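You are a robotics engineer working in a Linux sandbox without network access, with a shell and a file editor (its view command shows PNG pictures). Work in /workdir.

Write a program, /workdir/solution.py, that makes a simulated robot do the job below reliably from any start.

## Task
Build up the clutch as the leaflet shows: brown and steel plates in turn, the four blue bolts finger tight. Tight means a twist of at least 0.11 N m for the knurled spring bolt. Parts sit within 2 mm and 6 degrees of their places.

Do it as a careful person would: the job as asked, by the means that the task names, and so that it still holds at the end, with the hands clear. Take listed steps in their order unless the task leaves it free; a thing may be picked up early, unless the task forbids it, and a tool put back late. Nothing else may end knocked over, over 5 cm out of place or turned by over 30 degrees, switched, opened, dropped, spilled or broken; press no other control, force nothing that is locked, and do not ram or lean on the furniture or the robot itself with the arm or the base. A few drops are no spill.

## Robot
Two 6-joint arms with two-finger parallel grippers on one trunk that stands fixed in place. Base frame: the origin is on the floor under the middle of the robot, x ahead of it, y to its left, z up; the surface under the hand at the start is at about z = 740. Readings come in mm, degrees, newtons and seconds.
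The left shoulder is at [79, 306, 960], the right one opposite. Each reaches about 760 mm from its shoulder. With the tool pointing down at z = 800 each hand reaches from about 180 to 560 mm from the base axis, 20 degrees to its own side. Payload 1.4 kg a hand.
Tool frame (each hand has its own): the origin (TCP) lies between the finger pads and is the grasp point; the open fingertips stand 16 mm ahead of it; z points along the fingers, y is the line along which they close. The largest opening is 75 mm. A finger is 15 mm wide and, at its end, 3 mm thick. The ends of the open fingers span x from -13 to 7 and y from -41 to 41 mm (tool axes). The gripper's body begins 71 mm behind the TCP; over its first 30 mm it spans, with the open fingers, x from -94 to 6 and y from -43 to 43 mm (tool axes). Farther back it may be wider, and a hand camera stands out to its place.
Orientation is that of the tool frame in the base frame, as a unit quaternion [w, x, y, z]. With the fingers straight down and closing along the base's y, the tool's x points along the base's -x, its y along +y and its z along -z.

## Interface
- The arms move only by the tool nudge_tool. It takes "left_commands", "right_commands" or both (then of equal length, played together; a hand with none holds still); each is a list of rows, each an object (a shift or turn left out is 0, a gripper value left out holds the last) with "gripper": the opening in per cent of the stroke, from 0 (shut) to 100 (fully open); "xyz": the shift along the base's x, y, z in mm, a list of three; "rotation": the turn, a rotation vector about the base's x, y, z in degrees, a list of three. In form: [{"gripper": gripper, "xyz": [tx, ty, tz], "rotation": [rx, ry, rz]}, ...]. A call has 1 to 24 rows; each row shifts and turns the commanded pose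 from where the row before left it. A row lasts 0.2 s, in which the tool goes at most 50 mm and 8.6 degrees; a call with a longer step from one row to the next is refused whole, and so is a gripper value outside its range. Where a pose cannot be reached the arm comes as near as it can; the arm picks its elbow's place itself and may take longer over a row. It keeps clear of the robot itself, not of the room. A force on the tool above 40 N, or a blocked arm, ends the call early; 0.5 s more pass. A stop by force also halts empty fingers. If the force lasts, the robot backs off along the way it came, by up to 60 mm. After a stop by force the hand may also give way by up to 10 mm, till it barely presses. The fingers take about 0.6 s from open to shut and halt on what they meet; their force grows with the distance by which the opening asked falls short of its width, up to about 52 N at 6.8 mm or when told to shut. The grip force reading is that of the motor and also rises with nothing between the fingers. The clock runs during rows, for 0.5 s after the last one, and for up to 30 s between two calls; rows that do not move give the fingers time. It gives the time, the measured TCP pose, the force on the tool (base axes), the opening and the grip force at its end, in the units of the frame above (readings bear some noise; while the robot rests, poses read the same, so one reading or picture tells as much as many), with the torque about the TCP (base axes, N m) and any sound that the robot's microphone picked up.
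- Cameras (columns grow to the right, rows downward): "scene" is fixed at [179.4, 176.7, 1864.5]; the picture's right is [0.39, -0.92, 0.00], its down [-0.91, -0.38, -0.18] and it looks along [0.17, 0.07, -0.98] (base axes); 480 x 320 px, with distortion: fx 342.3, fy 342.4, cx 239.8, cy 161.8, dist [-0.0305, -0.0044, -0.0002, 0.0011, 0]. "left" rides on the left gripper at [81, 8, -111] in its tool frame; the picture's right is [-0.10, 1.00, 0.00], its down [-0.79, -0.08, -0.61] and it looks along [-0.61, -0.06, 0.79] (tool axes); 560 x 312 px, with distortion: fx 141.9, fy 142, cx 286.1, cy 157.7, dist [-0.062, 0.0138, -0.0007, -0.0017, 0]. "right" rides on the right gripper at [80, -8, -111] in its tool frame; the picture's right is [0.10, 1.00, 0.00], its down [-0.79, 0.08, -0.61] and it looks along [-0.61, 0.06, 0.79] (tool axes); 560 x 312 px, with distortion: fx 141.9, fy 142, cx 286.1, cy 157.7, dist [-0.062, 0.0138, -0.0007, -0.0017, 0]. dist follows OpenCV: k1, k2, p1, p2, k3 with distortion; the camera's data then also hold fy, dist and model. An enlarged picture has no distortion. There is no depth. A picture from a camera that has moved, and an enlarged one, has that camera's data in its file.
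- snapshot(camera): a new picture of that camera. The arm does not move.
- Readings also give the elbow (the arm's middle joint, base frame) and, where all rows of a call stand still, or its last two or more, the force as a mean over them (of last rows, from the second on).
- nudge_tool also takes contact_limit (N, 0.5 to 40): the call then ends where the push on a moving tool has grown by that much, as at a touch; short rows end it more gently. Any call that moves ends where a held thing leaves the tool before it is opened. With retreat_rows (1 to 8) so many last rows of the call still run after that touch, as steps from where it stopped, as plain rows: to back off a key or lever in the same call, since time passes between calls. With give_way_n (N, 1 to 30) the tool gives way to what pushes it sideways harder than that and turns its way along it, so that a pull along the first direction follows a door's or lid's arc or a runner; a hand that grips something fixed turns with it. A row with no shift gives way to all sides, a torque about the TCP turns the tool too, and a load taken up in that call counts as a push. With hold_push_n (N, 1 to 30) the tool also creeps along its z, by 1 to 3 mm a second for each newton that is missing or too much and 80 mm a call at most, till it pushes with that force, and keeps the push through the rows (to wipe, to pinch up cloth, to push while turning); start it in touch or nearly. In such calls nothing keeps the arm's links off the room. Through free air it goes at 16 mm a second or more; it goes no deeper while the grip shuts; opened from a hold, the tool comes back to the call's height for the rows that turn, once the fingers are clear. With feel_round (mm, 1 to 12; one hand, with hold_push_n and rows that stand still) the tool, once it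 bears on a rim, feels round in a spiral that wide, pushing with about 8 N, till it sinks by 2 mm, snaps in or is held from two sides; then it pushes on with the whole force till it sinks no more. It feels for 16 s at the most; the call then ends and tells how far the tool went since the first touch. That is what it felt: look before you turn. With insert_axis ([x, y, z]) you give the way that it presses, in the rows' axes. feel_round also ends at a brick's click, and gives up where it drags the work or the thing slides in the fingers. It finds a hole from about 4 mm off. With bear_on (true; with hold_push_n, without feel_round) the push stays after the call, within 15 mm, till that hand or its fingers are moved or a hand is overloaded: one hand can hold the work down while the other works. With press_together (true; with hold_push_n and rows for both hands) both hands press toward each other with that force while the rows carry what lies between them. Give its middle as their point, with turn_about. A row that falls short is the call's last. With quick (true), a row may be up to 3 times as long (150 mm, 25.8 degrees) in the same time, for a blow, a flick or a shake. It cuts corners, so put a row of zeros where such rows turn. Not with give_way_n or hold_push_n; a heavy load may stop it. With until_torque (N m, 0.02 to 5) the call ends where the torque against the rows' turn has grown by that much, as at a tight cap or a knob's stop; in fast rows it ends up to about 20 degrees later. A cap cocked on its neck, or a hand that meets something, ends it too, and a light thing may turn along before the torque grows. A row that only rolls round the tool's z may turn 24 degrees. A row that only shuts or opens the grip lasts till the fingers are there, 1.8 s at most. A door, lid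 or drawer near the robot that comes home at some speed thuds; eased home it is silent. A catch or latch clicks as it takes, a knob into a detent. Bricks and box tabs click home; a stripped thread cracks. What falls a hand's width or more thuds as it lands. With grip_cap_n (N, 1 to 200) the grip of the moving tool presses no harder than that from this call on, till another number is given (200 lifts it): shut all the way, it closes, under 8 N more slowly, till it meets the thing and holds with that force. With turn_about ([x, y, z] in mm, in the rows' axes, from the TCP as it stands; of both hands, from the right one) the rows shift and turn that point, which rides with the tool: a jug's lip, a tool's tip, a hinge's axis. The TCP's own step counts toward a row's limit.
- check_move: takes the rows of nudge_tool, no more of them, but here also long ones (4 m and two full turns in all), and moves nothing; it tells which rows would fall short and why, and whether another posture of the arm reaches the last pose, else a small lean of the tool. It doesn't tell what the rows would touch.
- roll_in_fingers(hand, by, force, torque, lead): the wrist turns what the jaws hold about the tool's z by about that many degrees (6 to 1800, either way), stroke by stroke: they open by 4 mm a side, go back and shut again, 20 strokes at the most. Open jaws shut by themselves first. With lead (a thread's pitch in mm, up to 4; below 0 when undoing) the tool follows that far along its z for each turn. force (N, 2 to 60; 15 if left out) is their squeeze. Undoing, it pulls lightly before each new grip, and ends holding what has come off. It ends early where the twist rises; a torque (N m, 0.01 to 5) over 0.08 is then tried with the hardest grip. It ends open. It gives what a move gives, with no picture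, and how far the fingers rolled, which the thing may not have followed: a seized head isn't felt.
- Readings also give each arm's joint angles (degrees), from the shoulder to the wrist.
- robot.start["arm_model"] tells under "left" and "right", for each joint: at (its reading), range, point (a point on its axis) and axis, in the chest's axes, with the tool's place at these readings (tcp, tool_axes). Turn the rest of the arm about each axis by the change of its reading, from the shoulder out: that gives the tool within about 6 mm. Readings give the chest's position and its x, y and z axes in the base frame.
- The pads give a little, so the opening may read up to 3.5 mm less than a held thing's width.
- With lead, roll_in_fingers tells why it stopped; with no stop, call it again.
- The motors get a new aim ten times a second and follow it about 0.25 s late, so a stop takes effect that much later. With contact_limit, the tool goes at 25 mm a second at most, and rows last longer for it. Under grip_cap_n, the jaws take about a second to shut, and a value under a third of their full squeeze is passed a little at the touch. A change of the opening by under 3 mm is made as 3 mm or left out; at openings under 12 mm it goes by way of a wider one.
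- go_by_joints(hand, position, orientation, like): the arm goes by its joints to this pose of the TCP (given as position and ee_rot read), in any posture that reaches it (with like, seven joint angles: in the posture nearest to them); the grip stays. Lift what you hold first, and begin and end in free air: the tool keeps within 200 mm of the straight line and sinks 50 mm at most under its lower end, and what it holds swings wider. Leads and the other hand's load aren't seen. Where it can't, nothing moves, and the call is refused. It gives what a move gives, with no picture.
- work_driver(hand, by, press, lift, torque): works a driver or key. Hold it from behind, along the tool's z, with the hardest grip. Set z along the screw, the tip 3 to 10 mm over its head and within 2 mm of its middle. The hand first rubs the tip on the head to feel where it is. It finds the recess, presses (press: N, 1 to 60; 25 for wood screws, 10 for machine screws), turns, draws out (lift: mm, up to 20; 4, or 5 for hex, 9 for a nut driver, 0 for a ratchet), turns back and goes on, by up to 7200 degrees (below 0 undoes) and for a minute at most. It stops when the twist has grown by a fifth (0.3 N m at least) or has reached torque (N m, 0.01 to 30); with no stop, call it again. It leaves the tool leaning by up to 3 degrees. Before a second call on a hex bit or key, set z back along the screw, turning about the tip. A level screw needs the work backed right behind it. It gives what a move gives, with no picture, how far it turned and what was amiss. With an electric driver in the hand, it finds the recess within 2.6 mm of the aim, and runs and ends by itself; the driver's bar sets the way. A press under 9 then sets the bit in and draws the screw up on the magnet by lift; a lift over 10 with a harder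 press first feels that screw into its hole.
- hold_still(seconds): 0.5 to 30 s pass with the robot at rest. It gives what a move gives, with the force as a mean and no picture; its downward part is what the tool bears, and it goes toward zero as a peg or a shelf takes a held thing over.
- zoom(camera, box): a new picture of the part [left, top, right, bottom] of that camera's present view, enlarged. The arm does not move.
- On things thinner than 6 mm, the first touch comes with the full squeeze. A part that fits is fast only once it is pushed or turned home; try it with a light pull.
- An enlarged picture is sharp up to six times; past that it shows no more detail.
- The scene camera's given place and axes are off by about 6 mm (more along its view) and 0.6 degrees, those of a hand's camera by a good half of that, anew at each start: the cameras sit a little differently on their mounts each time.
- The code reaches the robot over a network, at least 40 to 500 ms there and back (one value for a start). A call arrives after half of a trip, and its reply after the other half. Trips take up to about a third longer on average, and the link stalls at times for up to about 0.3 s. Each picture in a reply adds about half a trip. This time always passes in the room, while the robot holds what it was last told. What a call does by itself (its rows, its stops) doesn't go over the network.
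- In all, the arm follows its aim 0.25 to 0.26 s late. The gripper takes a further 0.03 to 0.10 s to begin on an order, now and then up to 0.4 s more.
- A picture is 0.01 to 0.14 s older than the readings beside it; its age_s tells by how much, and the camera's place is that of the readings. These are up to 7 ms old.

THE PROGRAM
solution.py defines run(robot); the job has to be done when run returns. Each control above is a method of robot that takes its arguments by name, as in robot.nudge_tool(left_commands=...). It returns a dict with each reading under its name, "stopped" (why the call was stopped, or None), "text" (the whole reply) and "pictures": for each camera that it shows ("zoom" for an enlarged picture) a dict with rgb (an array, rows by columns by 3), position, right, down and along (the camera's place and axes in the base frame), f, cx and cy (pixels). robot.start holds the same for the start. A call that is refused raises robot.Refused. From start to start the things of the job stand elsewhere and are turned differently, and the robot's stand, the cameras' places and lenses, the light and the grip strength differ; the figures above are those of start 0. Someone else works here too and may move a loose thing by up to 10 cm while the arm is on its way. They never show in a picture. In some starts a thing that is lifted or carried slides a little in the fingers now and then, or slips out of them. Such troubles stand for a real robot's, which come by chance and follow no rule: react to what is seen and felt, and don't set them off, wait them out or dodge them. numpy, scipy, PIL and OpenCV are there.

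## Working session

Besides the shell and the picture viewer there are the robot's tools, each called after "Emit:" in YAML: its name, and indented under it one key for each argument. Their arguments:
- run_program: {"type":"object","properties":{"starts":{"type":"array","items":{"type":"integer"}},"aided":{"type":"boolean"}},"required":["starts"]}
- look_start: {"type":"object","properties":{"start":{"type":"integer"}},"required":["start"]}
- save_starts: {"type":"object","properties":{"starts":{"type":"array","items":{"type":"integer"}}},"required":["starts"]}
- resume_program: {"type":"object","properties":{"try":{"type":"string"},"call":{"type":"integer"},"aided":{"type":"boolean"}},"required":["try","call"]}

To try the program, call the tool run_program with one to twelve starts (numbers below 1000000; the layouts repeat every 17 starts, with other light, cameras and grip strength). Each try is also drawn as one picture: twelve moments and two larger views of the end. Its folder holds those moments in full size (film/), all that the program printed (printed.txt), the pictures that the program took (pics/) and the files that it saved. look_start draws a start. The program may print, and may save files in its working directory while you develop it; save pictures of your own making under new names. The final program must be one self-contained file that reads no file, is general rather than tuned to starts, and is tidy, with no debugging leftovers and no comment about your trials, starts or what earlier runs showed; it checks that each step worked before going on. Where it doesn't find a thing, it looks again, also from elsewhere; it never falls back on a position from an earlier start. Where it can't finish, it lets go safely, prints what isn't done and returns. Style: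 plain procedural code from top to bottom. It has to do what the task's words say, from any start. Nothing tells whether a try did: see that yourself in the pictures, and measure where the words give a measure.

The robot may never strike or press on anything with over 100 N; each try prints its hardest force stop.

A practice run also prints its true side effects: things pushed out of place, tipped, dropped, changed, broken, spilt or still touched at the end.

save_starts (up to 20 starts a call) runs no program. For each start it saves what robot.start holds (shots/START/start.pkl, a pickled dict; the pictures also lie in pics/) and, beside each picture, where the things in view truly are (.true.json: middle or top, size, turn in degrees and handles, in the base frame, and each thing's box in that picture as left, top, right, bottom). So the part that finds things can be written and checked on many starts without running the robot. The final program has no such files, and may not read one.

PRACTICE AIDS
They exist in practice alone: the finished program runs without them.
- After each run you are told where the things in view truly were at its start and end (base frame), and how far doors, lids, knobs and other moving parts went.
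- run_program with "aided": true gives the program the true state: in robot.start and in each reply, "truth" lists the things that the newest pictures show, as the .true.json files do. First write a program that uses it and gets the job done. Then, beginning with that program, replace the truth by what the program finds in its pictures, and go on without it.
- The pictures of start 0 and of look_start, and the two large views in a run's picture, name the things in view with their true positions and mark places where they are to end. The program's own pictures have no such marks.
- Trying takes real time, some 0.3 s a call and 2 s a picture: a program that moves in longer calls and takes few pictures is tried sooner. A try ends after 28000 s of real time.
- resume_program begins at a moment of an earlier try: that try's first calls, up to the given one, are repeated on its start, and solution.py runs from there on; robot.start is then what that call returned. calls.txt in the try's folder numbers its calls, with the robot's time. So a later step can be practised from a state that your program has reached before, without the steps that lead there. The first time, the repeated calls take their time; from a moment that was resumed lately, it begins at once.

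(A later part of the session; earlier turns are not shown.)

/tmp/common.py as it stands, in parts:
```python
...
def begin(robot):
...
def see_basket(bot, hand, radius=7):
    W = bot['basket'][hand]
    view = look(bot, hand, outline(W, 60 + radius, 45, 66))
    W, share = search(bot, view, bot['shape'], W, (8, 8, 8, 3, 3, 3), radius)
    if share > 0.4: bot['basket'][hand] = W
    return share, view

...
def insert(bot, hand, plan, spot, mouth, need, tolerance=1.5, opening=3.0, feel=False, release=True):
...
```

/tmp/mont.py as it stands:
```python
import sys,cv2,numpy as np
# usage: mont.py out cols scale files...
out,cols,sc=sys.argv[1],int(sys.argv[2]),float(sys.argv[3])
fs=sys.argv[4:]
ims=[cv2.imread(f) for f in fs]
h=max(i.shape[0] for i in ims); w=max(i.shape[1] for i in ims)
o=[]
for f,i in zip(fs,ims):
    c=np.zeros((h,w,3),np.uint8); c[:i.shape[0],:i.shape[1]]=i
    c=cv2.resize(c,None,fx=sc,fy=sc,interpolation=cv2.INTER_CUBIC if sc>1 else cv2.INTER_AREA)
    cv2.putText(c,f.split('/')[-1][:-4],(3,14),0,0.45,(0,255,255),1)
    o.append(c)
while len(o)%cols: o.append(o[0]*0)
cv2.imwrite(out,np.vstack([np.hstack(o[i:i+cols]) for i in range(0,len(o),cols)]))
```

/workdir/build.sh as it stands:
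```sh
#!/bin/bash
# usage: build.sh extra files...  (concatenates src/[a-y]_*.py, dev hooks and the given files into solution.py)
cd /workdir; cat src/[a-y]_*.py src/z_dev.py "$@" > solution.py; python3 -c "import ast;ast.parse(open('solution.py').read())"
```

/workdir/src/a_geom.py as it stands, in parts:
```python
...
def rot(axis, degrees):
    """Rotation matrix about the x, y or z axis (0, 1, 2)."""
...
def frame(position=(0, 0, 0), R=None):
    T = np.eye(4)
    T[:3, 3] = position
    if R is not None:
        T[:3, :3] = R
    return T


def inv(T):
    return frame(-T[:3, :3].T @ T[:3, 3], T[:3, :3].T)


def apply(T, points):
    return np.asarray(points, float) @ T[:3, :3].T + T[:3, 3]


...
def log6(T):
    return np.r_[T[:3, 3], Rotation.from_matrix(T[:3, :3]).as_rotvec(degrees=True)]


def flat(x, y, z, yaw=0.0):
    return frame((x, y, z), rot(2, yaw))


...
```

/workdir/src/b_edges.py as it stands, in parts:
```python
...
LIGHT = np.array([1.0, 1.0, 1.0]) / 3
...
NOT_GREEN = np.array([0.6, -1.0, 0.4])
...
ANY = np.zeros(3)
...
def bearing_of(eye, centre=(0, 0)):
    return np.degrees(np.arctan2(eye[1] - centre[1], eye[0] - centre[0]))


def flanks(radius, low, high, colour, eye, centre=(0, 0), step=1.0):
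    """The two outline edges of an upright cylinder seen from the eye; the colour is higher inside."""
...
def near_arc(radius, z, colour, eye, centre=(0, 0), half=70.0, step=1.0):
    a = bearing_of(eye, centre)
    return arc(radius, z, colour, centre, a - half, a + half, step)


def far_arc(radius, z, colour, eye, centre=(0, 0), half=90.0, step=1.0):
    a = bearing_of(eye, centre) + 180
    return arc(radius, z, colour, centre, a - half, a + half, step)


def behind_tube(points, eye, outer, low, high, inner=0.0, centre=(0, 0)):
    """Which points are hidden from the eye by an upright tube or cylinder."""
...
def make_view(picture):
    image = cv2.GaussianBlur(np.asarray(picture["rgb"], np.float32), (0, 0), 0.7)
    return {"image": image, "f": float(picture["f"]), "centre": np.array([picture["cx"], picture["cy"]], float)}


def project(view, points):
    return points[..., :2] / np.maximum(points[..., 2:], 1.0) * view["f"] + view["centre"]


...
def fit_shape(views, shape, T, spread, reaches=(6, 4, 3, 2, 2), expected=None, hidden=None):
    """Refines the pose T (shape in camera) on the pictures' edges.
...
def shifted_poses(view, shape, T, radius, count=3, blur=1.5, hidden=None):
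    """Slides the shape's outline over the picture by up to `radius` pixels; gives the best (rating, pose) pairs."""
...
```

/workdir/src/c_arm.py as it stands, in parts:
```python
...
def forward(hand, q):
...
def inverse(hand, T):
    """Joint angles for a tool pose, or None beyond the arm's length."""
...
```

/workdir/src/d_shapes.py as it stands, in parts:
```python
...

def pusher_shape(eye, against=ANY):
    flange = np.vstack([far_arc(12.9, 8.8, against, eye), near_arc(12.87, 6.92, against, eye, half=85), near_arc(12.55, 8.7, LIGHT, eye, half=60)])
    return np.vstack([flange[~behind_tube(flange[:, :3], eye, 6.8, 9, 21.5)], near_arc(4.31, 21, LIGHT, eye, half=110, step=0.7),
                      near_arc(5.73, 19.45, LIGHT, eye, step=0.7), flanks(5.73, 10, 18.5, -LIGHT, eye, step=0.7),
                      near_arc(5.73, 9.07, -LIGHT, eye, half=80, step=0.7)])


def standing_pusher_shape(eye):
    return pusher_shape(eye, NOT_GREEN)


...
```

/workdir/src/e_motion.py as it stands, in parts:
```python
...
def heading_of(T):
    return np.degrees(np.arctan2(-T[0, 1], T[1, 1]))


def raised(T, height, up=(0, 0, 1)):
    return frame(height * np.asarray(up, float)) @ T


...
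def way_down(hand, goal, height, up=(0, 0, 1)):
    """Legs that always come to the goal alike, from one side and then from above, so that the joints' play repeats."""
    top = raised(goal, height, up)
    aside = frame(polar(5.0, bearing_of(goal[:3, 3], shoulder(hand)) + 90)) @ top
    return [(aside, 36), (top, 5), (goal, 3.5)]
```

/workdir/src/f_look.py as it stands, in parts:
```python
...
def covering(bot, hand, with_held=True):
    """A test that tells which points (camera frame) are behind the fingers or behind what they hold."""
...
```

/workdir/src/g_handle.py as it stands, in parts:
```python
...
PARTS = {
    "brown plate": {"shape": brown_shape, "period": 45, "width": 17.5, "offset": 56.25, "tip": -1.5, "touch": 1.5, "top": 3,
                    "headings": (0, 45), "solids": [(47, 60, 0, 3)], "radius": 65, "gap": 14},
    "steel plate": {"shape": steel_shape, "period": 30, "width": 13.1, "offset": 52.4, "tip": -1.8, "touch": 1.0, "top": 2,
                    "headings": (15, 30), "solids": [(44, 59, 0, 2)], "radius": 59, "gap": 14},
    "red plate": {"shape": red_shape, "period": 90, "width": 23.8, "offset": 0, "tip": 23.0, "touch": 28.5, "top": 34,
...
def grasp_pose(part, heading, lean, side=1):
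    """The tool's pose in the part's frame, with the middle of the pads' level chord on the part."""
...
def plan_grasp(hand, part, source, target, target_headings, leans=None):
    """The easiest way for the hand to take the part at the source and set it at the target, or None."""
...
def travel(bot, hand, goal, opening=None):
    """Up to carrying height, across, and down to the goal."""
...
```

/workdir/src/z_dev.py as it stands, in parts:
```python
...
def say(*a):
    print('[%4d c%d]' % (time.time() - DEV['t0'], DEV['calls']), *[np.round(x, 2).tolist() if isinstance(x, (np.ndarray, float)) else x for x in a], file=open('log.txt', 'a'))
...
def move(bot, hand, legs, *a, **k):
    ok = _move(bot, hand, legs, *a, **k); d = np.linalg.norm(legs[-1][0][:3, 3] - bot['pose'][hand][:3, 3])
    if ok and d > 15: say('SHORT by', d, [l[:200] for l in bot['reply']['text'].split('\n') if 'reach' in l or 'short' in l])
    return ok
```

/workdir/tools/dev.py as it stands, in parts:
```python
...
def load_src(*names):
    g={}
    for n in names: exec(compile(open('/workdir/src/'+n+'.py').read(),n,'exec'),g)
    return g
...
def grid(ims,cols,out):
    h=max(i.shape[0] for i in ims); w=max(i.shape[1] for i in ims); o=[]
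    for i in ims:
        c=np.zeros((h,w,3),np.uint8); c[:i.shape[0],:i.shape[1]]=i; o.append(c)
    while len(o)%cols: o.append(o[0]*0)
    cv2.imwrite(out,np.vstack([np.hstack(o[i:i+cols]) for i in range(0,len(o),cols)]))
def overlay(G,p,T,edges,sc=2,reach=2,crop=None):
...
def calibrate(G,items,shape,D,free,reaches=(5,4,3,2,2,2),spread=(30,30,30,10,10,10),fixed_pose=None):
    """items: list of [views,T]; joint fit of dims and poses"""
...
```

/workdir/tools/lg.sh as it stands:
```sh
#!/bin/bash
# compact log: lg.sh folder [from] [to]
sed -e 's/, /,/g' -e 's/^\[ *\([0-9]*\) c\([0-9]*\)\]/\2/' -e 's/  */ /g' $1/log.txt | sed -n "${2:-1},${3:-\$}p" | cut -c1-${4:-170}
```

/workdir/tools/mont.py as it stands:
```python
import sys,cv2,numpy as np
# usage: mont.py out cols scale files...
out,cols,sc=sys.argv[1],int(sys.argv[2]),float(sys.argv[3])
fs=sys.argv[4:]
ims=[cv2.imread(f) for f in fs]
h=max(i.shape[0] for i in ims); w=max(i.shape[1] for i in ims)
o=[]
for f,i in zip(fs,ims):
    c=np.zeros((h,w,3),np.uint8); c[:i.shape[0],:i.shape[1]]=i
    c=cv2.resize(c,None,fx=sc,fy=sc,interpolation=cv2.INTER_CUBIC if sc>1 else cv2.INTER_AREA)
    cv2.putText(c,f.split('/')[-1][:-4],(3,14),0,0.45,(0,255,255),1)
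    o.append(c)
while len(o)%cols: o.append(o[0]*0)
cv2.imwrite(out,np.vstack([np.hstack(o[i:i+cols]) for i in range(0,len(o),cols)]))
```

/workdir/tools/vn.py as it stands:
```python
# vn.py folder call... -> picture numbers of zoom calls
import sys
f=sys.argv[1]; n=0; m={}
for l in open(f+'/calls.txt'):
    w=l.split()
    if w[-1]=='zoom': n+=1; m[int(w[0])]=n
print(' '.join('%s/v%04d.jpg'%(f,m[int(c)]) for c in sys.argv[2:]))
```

View /tmp/m.jpg

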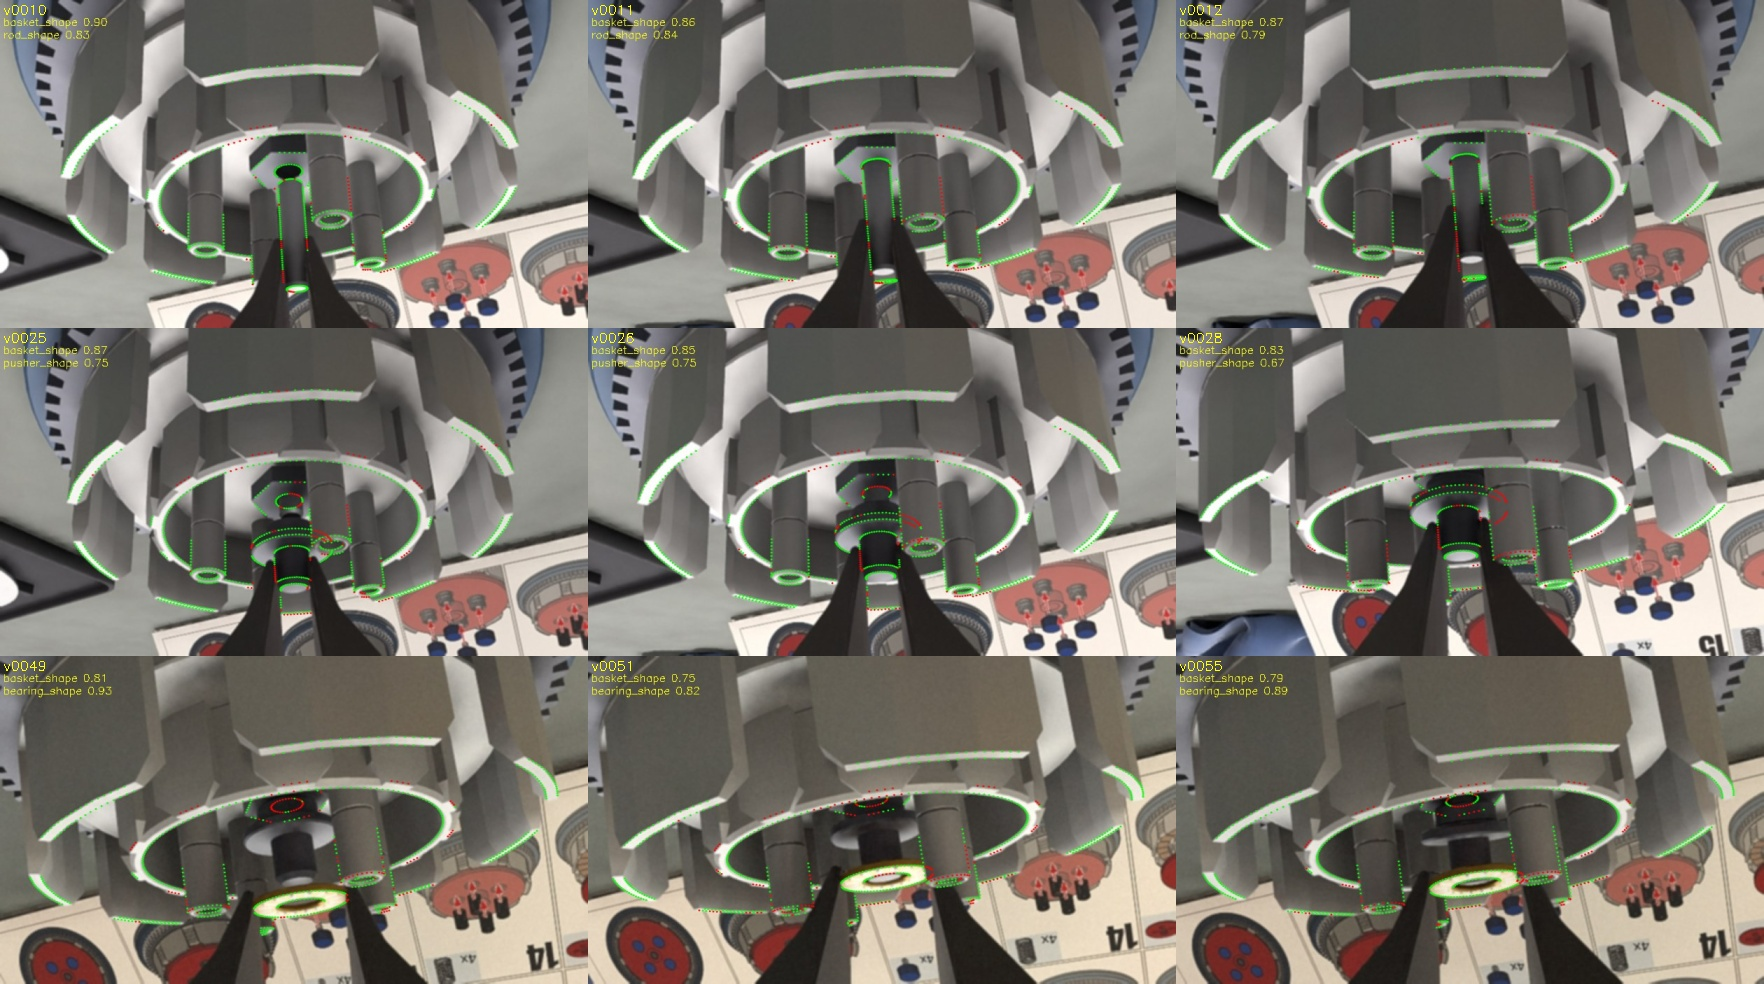

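```bash
cd /workdir; cat > /tmp/run10.py <<'E'

def run(robot):
    global JOINT_PLAY
    bot = begin(robot); hand = 'left'; W = bot['basket'][hand]; rng = np.random.default_rng(1)
    plan = plan_grasp(hand, PARTS['pusher'], bot['where']['pusher'], W @ flat(0, 0, 42), (0, 5))
    rel = flat(0, 0, 62, plan['turn']) @ plan['grasp']
    travel(bot, hand, raised(W @ rel, 20), 12); see_basket(bot, hand, 25)
    move(bot, hand, way_down(hand, bot['basket'][hand] @ rel, 10)); say('q', inverse(hand, bot['pose'][hand]))
    full = JOINT_PLAY.copy(); out = []
    def measure():
        see_basket(bot, hand); W = bot['basket'][hand]
        return rot(2, -heading_of(rel)) @ (apply(inv(W) @ bot['pose'][hand], [0, 0, 16]) - apply(rel, [0, 0, 16]))
    for variant in 'ABCD':
        JOINT_PLAY = full * (variant != 'C'); net = np.zeros(3); res = []; more = []
        for k in range(11):
            want = rng.uniform(-1.5, 1.5, 3); here = bot['pose'][hand]; H = rot(2, heading_of(here))
            goal = frame(H @ (want - net)) @ here; net = want.copy()
            if variant == 'A': legs = [(raised(here, 7), 12)] + way_down(hand, goal, 10)
            else:
                top = raised(goal, 14); side = forward(hand, inverse(hand, top) + [0.9, 0, -0.8, 0, 1.5, 2])
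                legs = [(raised(here, 10), 12), (side, 36), (top, 5), (goal, 3.5)] if variant != 'D' else [(raised(here, 10), 12), (side, 36), (top, 12), (raised(goal, 4), 10), (goal, 1.4)]
            move(bot, hand, legs); a = measure(); res.append(a - want)
            if k % 2:
                move(bot, hand, [(raised(bot['pose'][hand], -5), 2.5)]); more.append(measure() - a + [0, 0, 5]); net[2] -= 5
        res = np.array(res); say(variant, 'sd', res[1:].std(0), 'step', np.diff(res[1:], axis=0).std(0) / 1.414, 'more', np.mean(more, 0), np.std(more, 0)); out.append((res, more))
        here = bot['pose'][hand]; move(bot, hand, way_down(hand, bot['basket'][hand] @ rel, 10))
    pickle.dump(out, open('log.pkl', 'wb'))
E
./build.sh /tmp/common.py /tmp/run10.py; python3 tools/mont.py /tmp/m.jpg 3 0.7 $(python3 tools/vn.py runs/020_start4 90 92 94  55 57 59) $(python3 tools/vn.py runs/020_start6 31 33)
```

```text
(no output)
```

View /tmp/m.jpg

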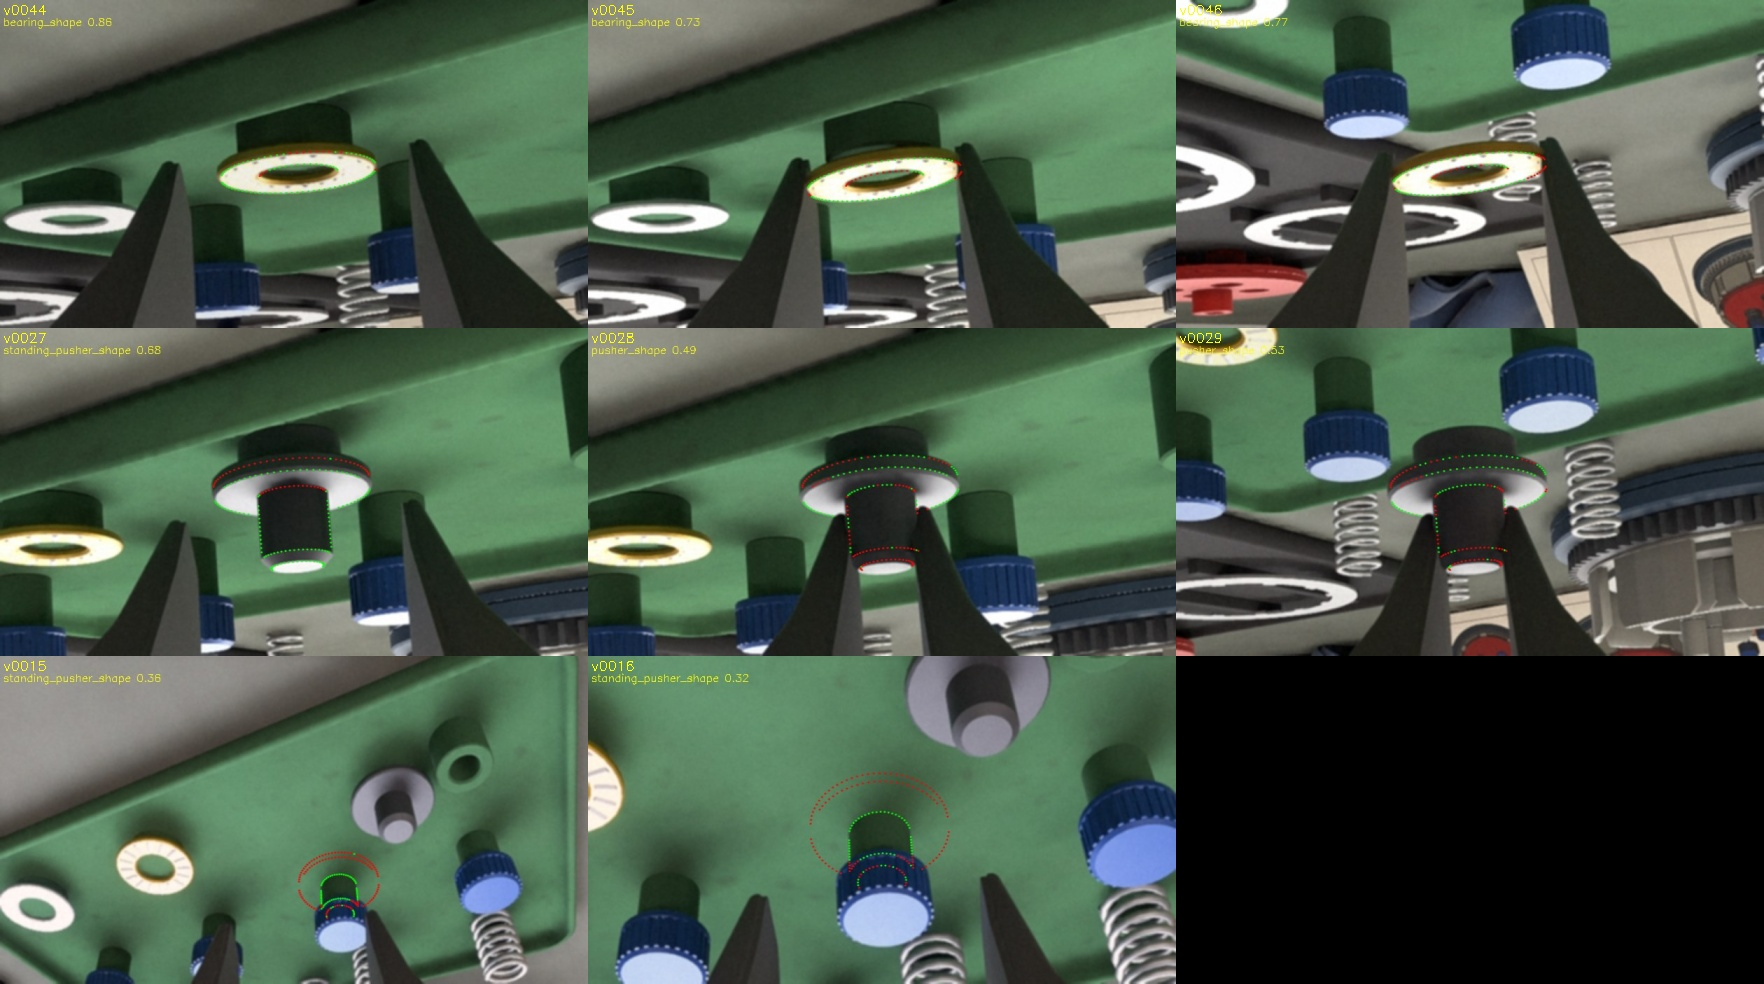

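Emit:
run_program:
  starts: [1,9,16,4]
  aided: true

```text
start 1: the program ran to its end; ended at 171 s after 137 calls; force stops 0; side effects: none; picture: runs/021_start1/film.png
truly, at the start (base frame, mm): clutch basket on its stand middle [501.0, 162.0, 773.0], turned -91.0 degrees; brown friction plate middle [491.0, 566.0, 752.0], turned -70.0 degrees; steel drive plate middle [477.0, -53.0, 752.0], turned -90.0 degrees; brown friction plate middle [485.0, 412.0, 752.0], turned -70.0 degrees; steel drive plate middle [323.0, -53.0, 752.0], turned -90.0 degrees; brown friction plate middle [337.0, 572.0, 752.0], turned -70.0 degrees; steel drive plate middle [323.0, -207.0, 752.0], turned -90.0 degrees; brown friction plate middle [331.0, 418.0, 752.0], turned -70.0 degrees; clutch push rod middle [256.0, 269.0, 762.0], turned -90.0 degrees; clutch pusher middle [256.0, 217.0, 754.0], turned -90.0 degrees; needle thrust bearing middle [256.0, 165.0, 752.0], turned -90.0 degrees; thrust washer middle [256.0, 113.0, 752.0], turned -90.0 degrees; red pressure plate middle [455.0, -188.0, 761.0], turned 89.0 degrees; clutch spring middle [344.0, 269.0, 759.0], turned -90.0 degrees; clutch spring middle [344.0, 217.0, 759.0], turned -90.0 degrees; clutch spring middle [344.0, 181.0, 759.0], turned 113.0 degrees
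truly, at the end (base frame, mm): clutch basket on its stand middle [501.0, 162.0, 773.0], turned -91.0 degrees; brown friction plate middle [491.0, 566.0, 752.0], turned -70.0 degrees; steel drive plate middle [477.0, -53.0, 752.0], turned -90.0 degrees; brown friction plate middle [485.0, 412.0, 752.0], turned -70.0 degrees; steel drive plate middle [323.0, -53.0, 752.0], turned -90.0 degrees; brown friction plate middle [337.0, 572.0, 752.0], turned -70.0 degrees; steel drive plate middle [323.0, -207.0, 752.0], turned -90.0 degrees; brown friction plate middle [331.0, 418.0, 752.0], turned -70.0 degrees; clutch push rod middle [256.0, 269.0, 762.0], turned -90.0 degrees; clutch pusher middle [256.0, 217.0, 754.0], turned -90.0 degrees; needle thrust bearing middle [256.0, 165.0, 752.0], turned -90.0 degrees; thrust washer middle [256.0, 113.0, 752.0], turned -90.0 degrees; red pressure plate middle [455.0, -188.0, 761.0], turned 89.0 degrees; clutch spring middle [344.0, 269.0, 759.0], turned -90.0 degrees; clutch spring middle [344.0, 217.0, 759.0], turned -90.0 degrees; clutch spring middle [344.0, 181.0, 759.0], turned 113.0 degrees

start 9: the program ran to its end; ended at 218 s after 137 calls; force stops 0; side effects: none; picture: runs/021_start9/film.png
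truly, at the start (base frame, mm): clutch basket on its stand middle [586.0, 149.0, 773.0], turned -82.0 degrees; brown friction plate middle [596.0, 556.0, 752.0], turned -74.0 degrees; steel drive plate middle [577.0, -53.0, 752.0], turned -90.0 degrees; brown friction plate middle [579.0, 403.0, 752.0], turned -74.0 degrees; steel drive plate middle [423.0, -53.0, 752.0], turned -90.0 degrees; brown friction plate middle [443.0, 573.0, 752.0], turned -74.0 degrees; steel drive plate middle [423.0, -207.0, 752.0], turned -90.0 degrees; brown friction plate middle [426.0, 420.0, 752.0], turned -74.0 degrees; clutch push rod middle [364.0, 248.0, 762.0], turned -90.0 degrees; clutch pusher middle [364.0, 196.0, 754.0], turned -90.0 degrees; needle thrust bearing middle [364.0, 144.0, 752.0], turned -90.0 degrees; thrust washer middle [364.0, 92.0, 752.0], turned -90.0 degrees; red pressure plate middle [595.0, -208.0, 761.0], turned 146.0 degrees; clutch spring middle [452.0, 248.0, 759.0], turned -90.0 degrees; clutch spring middle [571.0, 272.0, 755.0], turned -175.0 degrees; clutch spring middle [452.0, 144.0, 759.0], turned -90.0 degrees
truly, at the end (base frame, mm): clutch basket on its stand middle [586.0, 149.0, 773.0], turned -82.0 degrees; brown friction plate middle [596.0, 556.0, 752.0], turned -74.0 degrees; steel drive plate middle [577.0, -53.0, 752.0], turned -90.0 degrees; brown friction plate middle [579.0, 403.0, 752.0], turned -74.0 degrees; steel drive plate middle [423.0, -53.0, 752.0], turned -90.0 degrees; brown friction plate middle [443.0, 573.0, 752.0], turned -74.0 degrees; steel drive plate middle [423.0, -207.0, 752.0], turned -90.0 degrees; brown friction plate middle [426.0, 420.0, 752.0], turned -74.0 degrees; clutch pusher middle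 [364.0, 196.0, 754.0], turned -90.0 degrees; needle thrust bearing middle [364.0, 144.0, 752.0], turned -90.0 degrees; thrust washer middle [364.0, 92.0, 752.0], turned -90.0 degrees; red pressure plate middle [595.0, -208.0, 761.0], turned 146.0 degrees; clutch spring middle [452.0, 248.0, 759.0], turned -90.0 degrees; clutch spring middle [452.0, 144.0, 759.0], turned -90.0 degrees; clutch spring middle [465.0, 99.0, 759.0], turned -63.0 degrees; knurled spring bolt middle [408.0, 248.0, 757.0], turned -90.0 degrees

start 16: the program ran to its end; ended at 163 s after 137 calls; force stops 0; side effects: none; picture: runs/021_start16/film.png
truly, at the start (base frame, mm): clutch basket on its stand middle [639.0, 27.0, 773.0], turned -86.0 degrees; brown friction plate middle [662.0, 422.0, 752.0], turned -68.0 degrees; steel drive plate middle [627.0, -203.0, 752.0], turned -90.0 degrees; brown friction plate middle [659.0, 268.0, 752.0], turned -68.0 degrees; steel drive plate middle [473.0, -203.0, 752.0], turned -90.0 degrees; brown friction plate middle [508.0, 425.0, 752.0], turned -68.0 degrees; steel drive plate middle [473.0, -357.0, 752.0], turned -90.0 degrees; brown friction plate middle [505.0, 271.0, 752.0], turned -68.0 degrees; clutch pusher middle [423.0, 45.0, 754.0], turned -92.0 degrees; needle thrust bearing middle [421.0, -7.0, 752.0], turned -92.0 degrees; thrust washer middle [420.0, -59.0, 752.0], turned -92.0 degrees; red pressure plate middle [627.0, -357.0, 761.0], turned -90.0 degrees; clutch spring middle [512.0, 94.0, 759.0], turned -92.0 degrees; clutch spring middle [675.0, -88.0, 755.0], turned -126.0 degrees; clutch spring middle [521.0, 2.0, 759.0], turned 32.0 degrees; clutch spring middle [508.0, -62.0, 759.0],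 turned -92.0 degrees
truly, at the end (base frame, mm): clutch basket on its stand middle [639.0, 27.0, 773.0], turned -86.0 degrees; brown friction plate middle [662.0, 422.0, 752.0], turned -68.0 degrees; steel drive plate middle [627.0, -203.0, 752.0], turned -90.0 degrees; brown friction plate middle [659.0, 268.0, 752.0], turned -68.0 degrees; steel drive plate middle [473.0, -203.0, 752.0], turned -90.0 degrees; brown friction plate middle [508.0, 425.0, 752.0], turned -68.0 degrees; steel drive plate middle [473.0, -357.0, 752.0], turned -90.0 degrees; brown friction plate middle [505.0, 271.0, 752.0], turned -68.0 degrees; clutch pusher middle [423.0, 45.0, 754.0], turned -92.0 degrees; needle thrust bearing middle [421.0, -7.0, 752.0], turned -92.0 degrees; thrust washer middle [420.0, -59.0, 752.0], turned -92.0 degrees; red pressure plate middle [627.0, -357.0, 761.0], turned -90.0 degrees; clutch spring middle [512.0, 94.0, 759.0], turned -92.0 degrees; clutch spring middle [675.0, -88.0, 755.0], turned -126.0 degrees; clutch spring middle [521.0, 2.0, 759.0], turned 32.0 degrees; clutch spring middle [508.0, -62.0, 759.0], turned -92.0 degrees

start 4: the program ran to its end; ended at 207 s after 137 calls; force stops 0; side effects: none; picture: runs/021_start4/film.png
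truly, at the start (base frame, mm): clutch basket on its stand middle [669.0, 135.0, 773.0], turned 176.0 degrees; brown friction plate middle [625.0, 501.0, 752.0], turned -64.0 degrees; steel drive plate middle [616.0, -105.0, 752.0], turned -91.0 degrees; brown friction plate middle [634.0, 348.0, 752.0], turned -64.0 degrees; steel drive plate middle [462.0, -102.0, 752.0], turned -91.0 degrees; brown friction plate middle [471.0, 493.0, 752.0], turned -64.0 degrees; steel drive plate middle [459.0, -256.0, 752.0], turned -91.0 degrees; brown friction plate middle [480.0, 339.0, 752.0], turned -64.0 degrees; clutch pusher middle [404.0, 150.0, 754.0], turned -92.0 degrees; needle thrust bearing middle [403.0, 98.0, 752.0], turned -92.0 degrees; thrust washer middle [401.0, 46.0, 752.0], turned -92.0 degrees; red pressure plate middle [644.0, -257.0, 761.0], turned -114.0 degrees; clutch spring middle [624.0, 16.0, 755.0], turned -146.0 degrees; clutch spring middle [497.0, 198.0, 759.0], turned 24.0 degrees; clutch spring middle [540.0, 28.0, 755.0], turned 0.0 degrees; clutch spring middle [552.0, 116.0, 755.0], turned 41.0 degrees
truly, at the end (base frame, mm): clutch basket on its stand middle [669.0, 135.0, 773.0], turned 176.0 degrees; brown friction plate middle [625.0, 501.0, 752.0], turned -64.0 degrees; steel drive plate middle [616.0, -105.0, 752.0], turned -91.0 degrees; brown friction plate middle [634.0, 348.0, 752.0], turned -64.0 degrees; steel drive plate middle [462.0, -102.0, 752.0], turned -91.0 degrees; brown friction plate middle [471.0, 493.0, 752.0], turned -64.0 degrees; steel drive plate middle [459.0, -256.0, 752.0], turned -91.0 degrees; brown friction plate middle [480.0, 339.0, 752.0], turned -64.0 degrees; clutch pusher middle [404.0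, 150.0, 754.0], turned -92.0 degrees; needle thrust bearing middle [403.0, 98.0, 752.0], turned -92.0 degrees; thrust washer middle [401.0, 46.0, 752.0], turned -92.0 degrees; red pressure plate middle [644.0, -257.0, 761.0], turned -114.0 degrees; clutch spring middle [624.0, 16.0, 755.0], turned -146.0 degrees; clutch spring middle [497.0, 198.0, 759.0], turned 24.0 degrees; clutch spring middle [540.0, 28.0, 755.0], turned 0.0 degrees; clutch spring middle [552.0, 116.0, 755.0], turned 41.0 degrees
```

```bash
cd /workdir; for s in 1 9 4 16; do echo == $s; tools/lg.sh runs/021_start$s | tail -5; done
```

```text
== 1
5 q [17.28,46.22,73.15,47.91,88.16,3.85]
37 A sd [0.52,0.52,1.41] step [0.61,0.59,1.59] more [-0.25,-0.08,-0.19] [0.62,0.06,0.5]
70 B sd [0.78,0.4,0.77] step [0.56,0.31,1.02] more [-1.04,0.3,-0.13] [0.78,0.25,0.54]
103 C sd [0.69,0.47,0.86] step [0.85,0.36,1.01] more [0.53,0.09,-0.21] [0.75,0.05,0.66]
136 D sd [0.3,0.75,0.66] step [0.23,0.66,0.63] more [0.0,0.32,-0.41] [0.76,0.26,0.3]
== 9
5 q [15.58,55.42,59.81,40.89,89.17,-3.42]
37 A sd [0.6,0.56,0.81] step [0.42,0.55,0.68] more [-0.19,-0.07,0.29] [0.34,0.03,0.59]
70 B sd [0.82,0.59,0.52] step [0.64,0.6,0.68] more [0.18,0.29,-0.11] [1.03,0.24,0.68]
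103 C sd [0.31,0.37,0.64] step [0.37,0.33,0.49] more [-0.05,0.07,0.34] [0.2,0.0,0.27]
136 D sd [0.48,0.56,0.85] step [0.54,0.44,0.7] more [0.56,0.11,0.52] [0.49,0.1,0.82]
== 4
5 q [15.25,60.31,56.89,19.93,90.6,1.68]
37 A sd [0.45,0.64,0.65] step [0.32,0.52,0.65] more [0.11,-0.13,-0.26] [0.4,0.04,0.99]
70 B sd [0.48,0.79,0.55] step [0.44,1.06,0.48] more [-0.24,0.03,-0.62] [0.59,0.01,0.89]
103 C sd [0.53,0.6,0.61] step [0.6,0.44,0.6] more [-0.23,0.23,-0.38] [0.62,0.21,0.89]
136 D sd [0.32,0.37,0.53] step [0.31,0.38,0.46] more [0.06,0.06,0.1] [0.42,0.03,0.7]
== 16
5 q [24.78,62.07,53.56,20.8,88.7,1.3]
37 A sd [0.65,1.08,1.0] step [0.66,1.23,1.03] more [0.27,-0.05,-0.11] [0.47,0.02,1.03]
70 B sd [0.91,0.51,0.63] step [0.67,0.53,0.45] more [-0.08,0.08,-0.37] [0.24,0.09,0.45]
103 C sd [0.53,0.58,0.9] step [0.61,0.58,0.85] more [0.08,0.23,0.65] [0.61,0.26,0.9]
136 D sd [0.69,1.02,1.11] step [0.69,1.25,1.53] more [0.29,0.42,0.7] [0.61,0.4,1.75]
```

```bash
cd /workdir; cat > /tmp/c8.py <<'E'
import sys; sys.path.insert(0,'/workdir/tools'); from dev import *
G=load_src('a_geom','b_edges','c_arm','d_shapes','e_motion','f_look','g_handle'); globals().update(G)
items=pickle.load(open('/tmp/tray_items.pkl','rb'))
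its=[]
for it in items:
    if it['name']!='pusher': continue
    p=it['pics'][2]; T=it['T']@flat(-44,26,4); its.append([[make_view(p)],T,p,it,T.copy()])
print(len(its))
def shape(eye,D,against=NOT_GREEN):
    flange=np.vstack([far_arc(D['rf'],D['zt'],against,eye),near_arc(D['rf'],D['zb'],against,eye,half=85),near_arc(D['rc'],D['zt'],LIGHT,eye,half=60)])
    foot=np.vstack([near_arc(D['ro'],D['zo'],against,eye,half=85,step=.7),flanks(D['ro'],0.8,5,against,eye,step=.7)])
    f0=np.vstack([near_arc(8.5,0,against,eye,half=85,step=.7)])
    foot=foot[~behind_tube(foot[:,:3],eye,13.6,6.4,9.2)]
    return np.vstack([flange[~behind_tube(flange[:,:3],eye,6.8,9,21.5)],foot,near_arc(D['rt'],D['zs'],LIGHT,eye,half=110,step=.7),
        near_arc(D['rs'],D['zc'],LIGHT,eye,step=.7),flanks(D['rs'],10,18.5,-LIGHT,eye,step=.7),near_arc(D['rs'],D['zl'],-LIGHT,eye,half=80,step=.7)])
D=dict(rf=12.9,zt=8.8,zb=6.92,rc=12.55,ro=8.5,zo=0,rt=4.31,zs=21,rs=5.73,zc=19.45,zl=9.07)
calibrate(G,its,shape,D,list(D),(4,3,3,2,2,2),spread=(.3,.3,.002,.002,.002,.002))
errs=[]
for it in its:
    T,sh,c,_=fit_shape(it[0],lambda e:shape(e,D),it[1],(5,5,5,1,1,20),(3,3,2,2)); d=log6(inv(it[1])@T); d[:3]=rot(2,-bearing_of(inv(it[1])[:3,3]))@d[:3]; errs.append(np.r_[d,sh,c])
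errs=np.array(errs); print(errs.mean(0).round(2),errs.std(0).round(2)); print(errs[:,0].round(1))
def crop(it,sc=3.2):
    im=overlay(G,it[2],it[1],shape(inv(it[1])[:3,3],D),sc); u=(project(it[0][0],apply(it[1],[0,0,10]))*sc).astype(int)
    return cv2.getRectSubPix(im,(400,360),(float(u[0]),float(u[1])))[::-1,::-1]
grid([crop(it) for it in its][:12],4,'/tmp/a.png')
E
python3 /tmp/c8.py
```

```text
12
inl 0.90 rms 0.29 rf=12.77(0.01) zt=8.91(0.04) zb=6.34(0.04) rc=12.57(0.02) ro=8.39(0.03) zo=0.17(0.05) rt=4.31(0.01) zs=20.97(0.03) rs=5.72(0.01) zc=19.40(0.03) zl=8.94(0.03)
[ -0.02  -0.04   0.01   0.13  -0.2    0.     0.9  174.42] [ 0.14  0.    0.11  0.16  0.18  0.    0.03 13.26]
[ 0.2 -0.1 -0.1 -0.2 -0.2 -0.3  0.2  0.   0.1 -0.  -0.   0.1]
```

View /tmp/a.png

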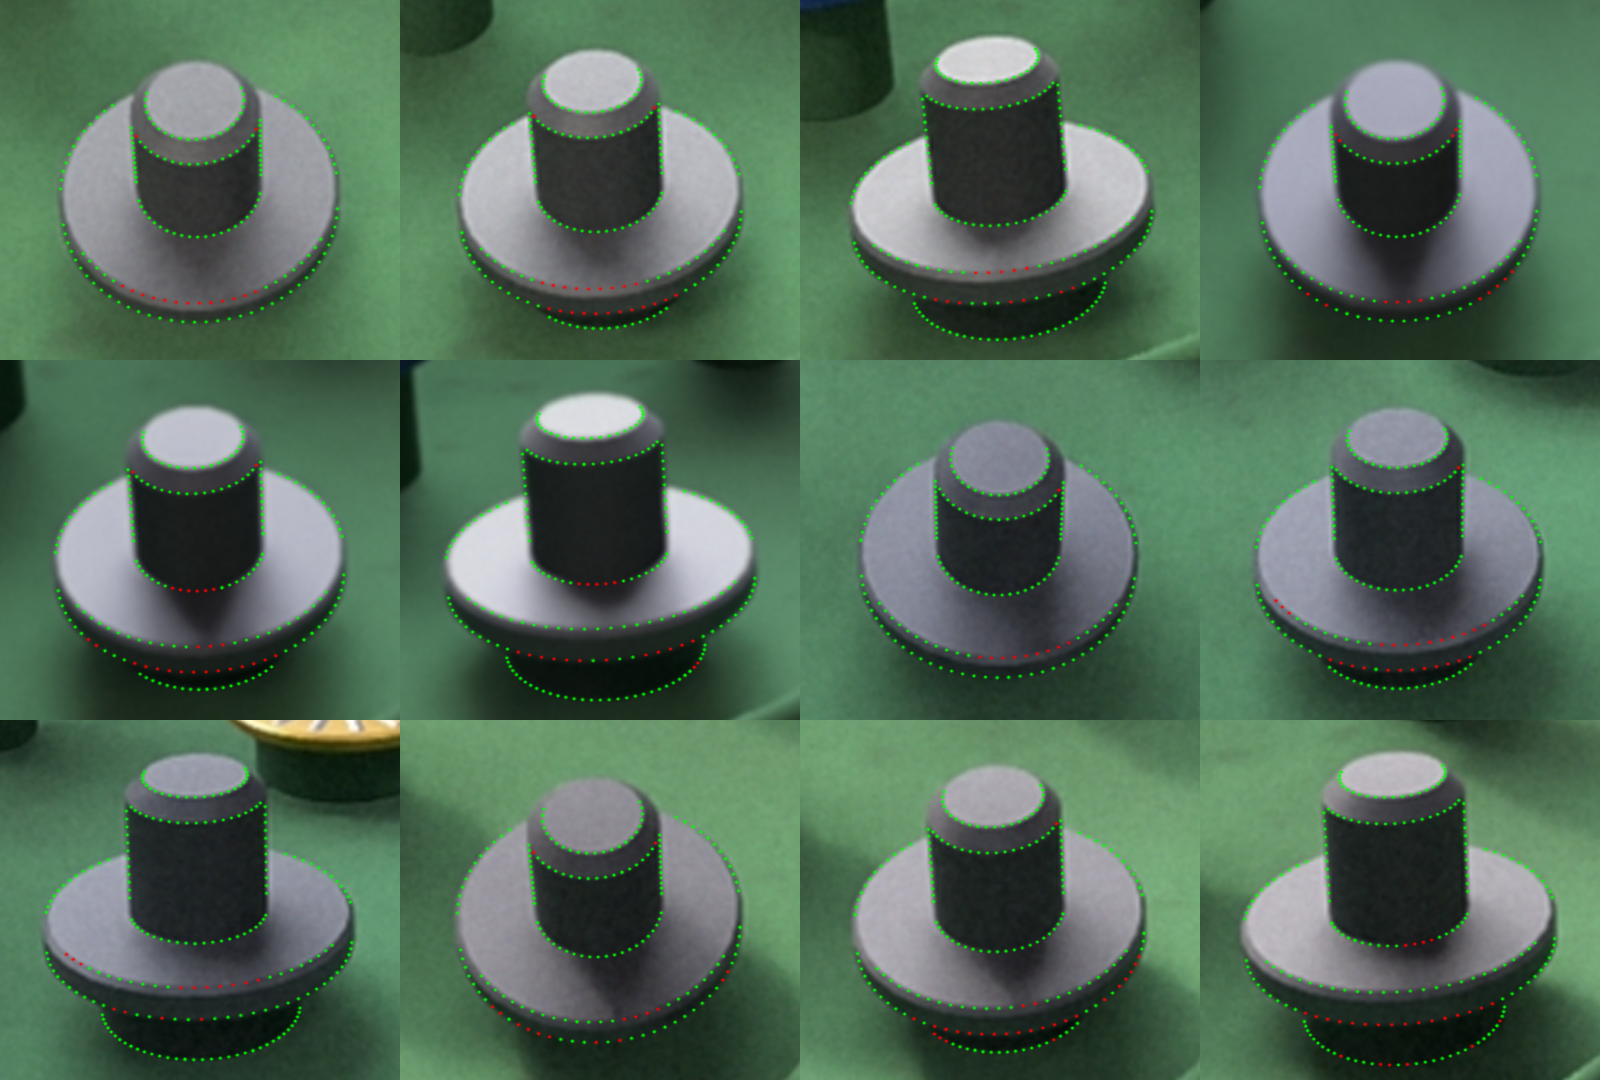

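```bash
cd /workdir; python3 - <<'E'
p='src/d_shapes.py'; s=open(p).read()
a=s.index('def pusher_shape'); b=s.index('def standing_pusher_shape')
s=s[:a]+'''def pusher_shape(eye, against=ANY):
    flange = np.vstack([far_arc(12.77, 8.91, against, eye), near_arc(12.77, 6.34, against, eye, half=85), near_arc(12.57, 8.91, LIGHT, eye, half=60)])
    foot = np.vstack([near_arc(8.39, 0.17, against, eye, half=85, step=0.7), flanks(8.39, 0.8, 5, against, eye, step=0.7)])
    return np.vstack([flange[~behind_tube(flange[:, :3], eye, 6.8, 9, 21.5)], foot[~behind_tube(foot[:, :3], eye, 13.6, 6.4, 9.2)],
                      near_arc(4.31, 20.97, LIGHT, eye, half=110, step=0.7), near_arc(5.72, 19.4, LIGHT, eye, step=0.7),
                      flanks(5.72, 10, 18.5, -LIGHT, eye, step=0.7), near_arc(5.72, 8.94, -LIGHT, eye, half=80, step=0.7)])


'''+s[b:]
open(p,'w').write(s)
E
cat > /tmp/c9.py <<'E'
import sys; sys.path.insert(0,'/workdir/tools'); from dev import *
G=load_src('a_geom','b_edges','c_arm','d_shapes','e_motion','f_look','g_handle'); globals().update(G)
items=pickle.load(open('/tmp/tray_items.pkl','rb')); ims=[]
for name,y,shape in (('bearing',-26,bearing_shape),('washer',-78,washer_shape)):
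  errs=[]
  for k,it in enumerate([i for i in items if i['name']==name]):
    p=it['pics'][2]; T0=it['T']@flat(-44,y,11); v=make_view(p)
    T,sh,c,_=fit_shape([v],shape,T0,(5,5,5,1,1,20),(3,3,2,2)); d=log6(inv(T0)@T); d[:3]=rot(2,-bearing_of(inv(T0)[:3,3]))@d[:3]; errs.append(np.r_[d,sh,c])
    if k in (0,1,2,8):
        im=overlay(G,p,T,shape(inv(T)[:3,3]),3.2); u=(project(v,apply(T,[0,0,0]))*3.2).astype(int); ims.append(cv2.getRectSubPix(im,(400,300),(float(u[0]),float(u[1])))[::-1,::-1])
  errs=np.array(errs); print(errs.mean(0).round(2),errs.std(0).round(2)); print(errs[:,0].round(1))
grid(ims,4,'/tmp/a.png')
E
python3 /tmp/c9.py
```

```text
[ 0.01 -0.    0.02 -0.2   0.28 -0.    1.   93.83] [0.22 0.05 0.2  0.2  0.36 0.   0.01 0.55]
[-0.1  0.3  0.2  0.1  0.   0.1 -0.4 -0.2 -0.4  0.2  0.3  0.1]
[ 0.09  0.02  0.04 -0.23  0.29  0.    1.   95.83] [0.24 0.03 0.24 0.25 0.35 0.   0.   0.37]
[-0.1  0.   0.2 -0.   0.   0.3 -0.5 -0.   0.   0.2  0.5  0.4]
```

View /tmp/a.png

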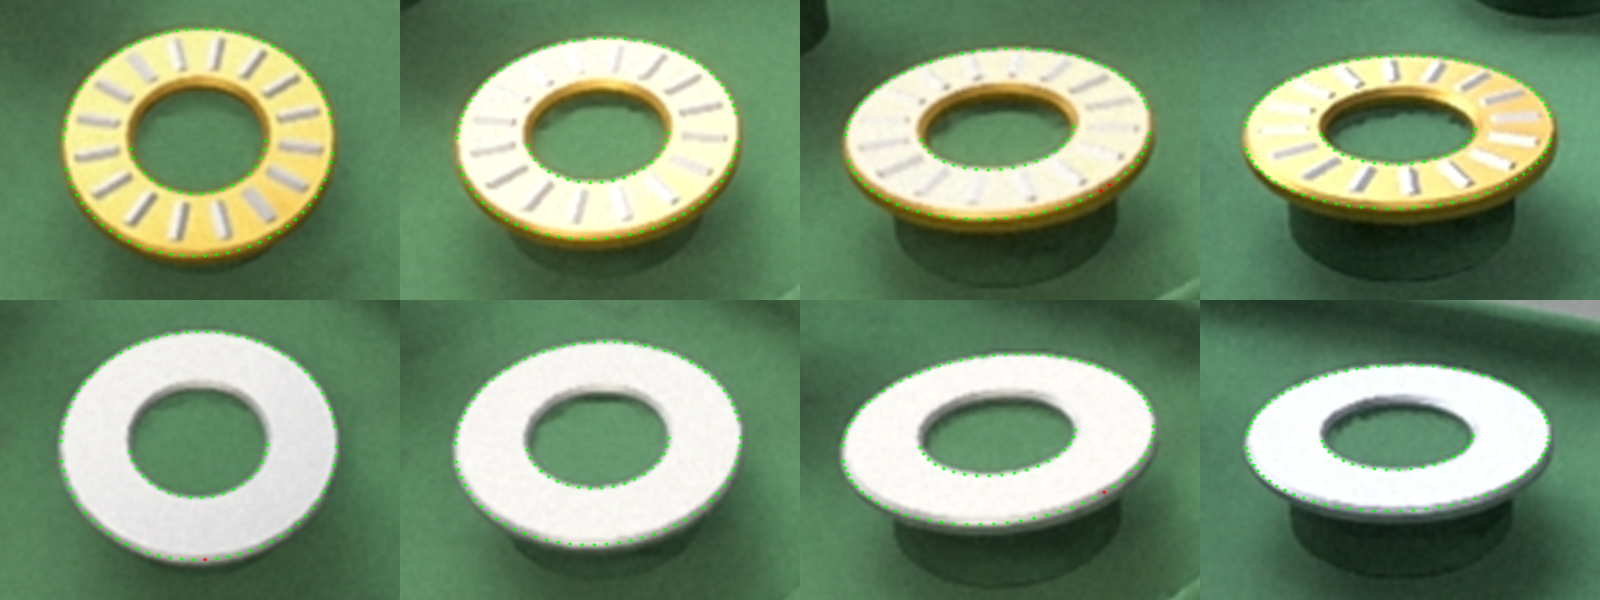

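```bash
cd /workdir; ls runs/020_start4/pics | sed -n '1,4p;86,92p'; cat > /tmp/c10.py <<'E'
import sys,json; sys.path.insert(0,'/workdir/tools'); from dev import *
G=load_src('a_geom','b_edges','c_arm','d_shapes','e_motion','f_look','g_handle'); globals().update(G)
def pic(run,call):
    f=glob.glob('%s/pics/%03d_*zoom*.png'%(run,call))
    if not f: return None
    p=json.load(open(f[0][:-4]+'.json')); p['rgb']=cv2.imread(f[0])[:,:,::-1]; return p
for s,lean,name,calls in ((4,44,'bearing',(90,92,94,96,98,100,102,104,112)),(4,44,'washer',(135,137,139,141,143,145)),(0,8,'washer',(105,107,109,111,113,115,117)),(2,36,'bearing',(70,72,74,76,78,80,82))):
    run='runs/020_start%d'%s; st=pickle.load(open(run+'/rod.pkl','rb')); mount=st['mount']['left']; part=PARTS[name]
    P=inv(grasp_pose(part,0,lean)); print(s,name)
    for k,c in enumerate(calls):
        p=pic(run,c)
        if p is None: continue
        v=make_view(p); bot={'mount':{'left':mount},'opening':{'left':38 if k==0 else 25.5},'held':{'left':None}}
        hid=covering(bot,'left',False); T=inv(mount)@P
        f=[fit_shape([v],part['shape'],T1,(3,3,3,4,4,4),(6,4,3,2,2),None,hid) for _,T1 in shifted_poses(v,part['shape'],T,25,2,2.0,hid)]
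        T,sh=max(f,key=lambda x:x[1])[:2]; print(' ',c,log6(inv(P)@mount@T).round(2),round(sh,2))
E
python3 /tmp/c10.py
```

```text
000_left.json
000_left.png
000_right.json
000_right.png
098_zoom.png
099_zoom.json
099_zoom.png
100_left.json
100_left.png
103_zoom.json
103_zoom.png
4 bearing
  90 [ 2.21 -0.67 -6.74  1.26 -0.04 -0.  ] 0.54
  92 [ 2.82 -0.68 -6.94  1.36 -0.47 -0.01] 0.5
  94 [ 2.9  -0.79 -6.97  1.65 -0.52 -0.  ] 0.64
  98 [-1.4  -0.47 -2.03  4.1  -2.15  0.01] 0.43
  112 [ 3.52 -0.3   0.8  -4.23  1.34  0.  ] 0.79
4 washer
  135 [ 1.29 -0.06  1.89 -4.19  0.71 -0.  ] 0.91
  137 [ 1.23 -0.18  1.91 -4.4   0.72  0.  ] 0.99
0 washer
  115 [ 3.31  2.54  2.87  0.43  0.01 -0.  ] 0.18
2 bearing
  72 [-4.66  7.51 -5.61 -0.21  3.28 -0.  ] 0.38
```

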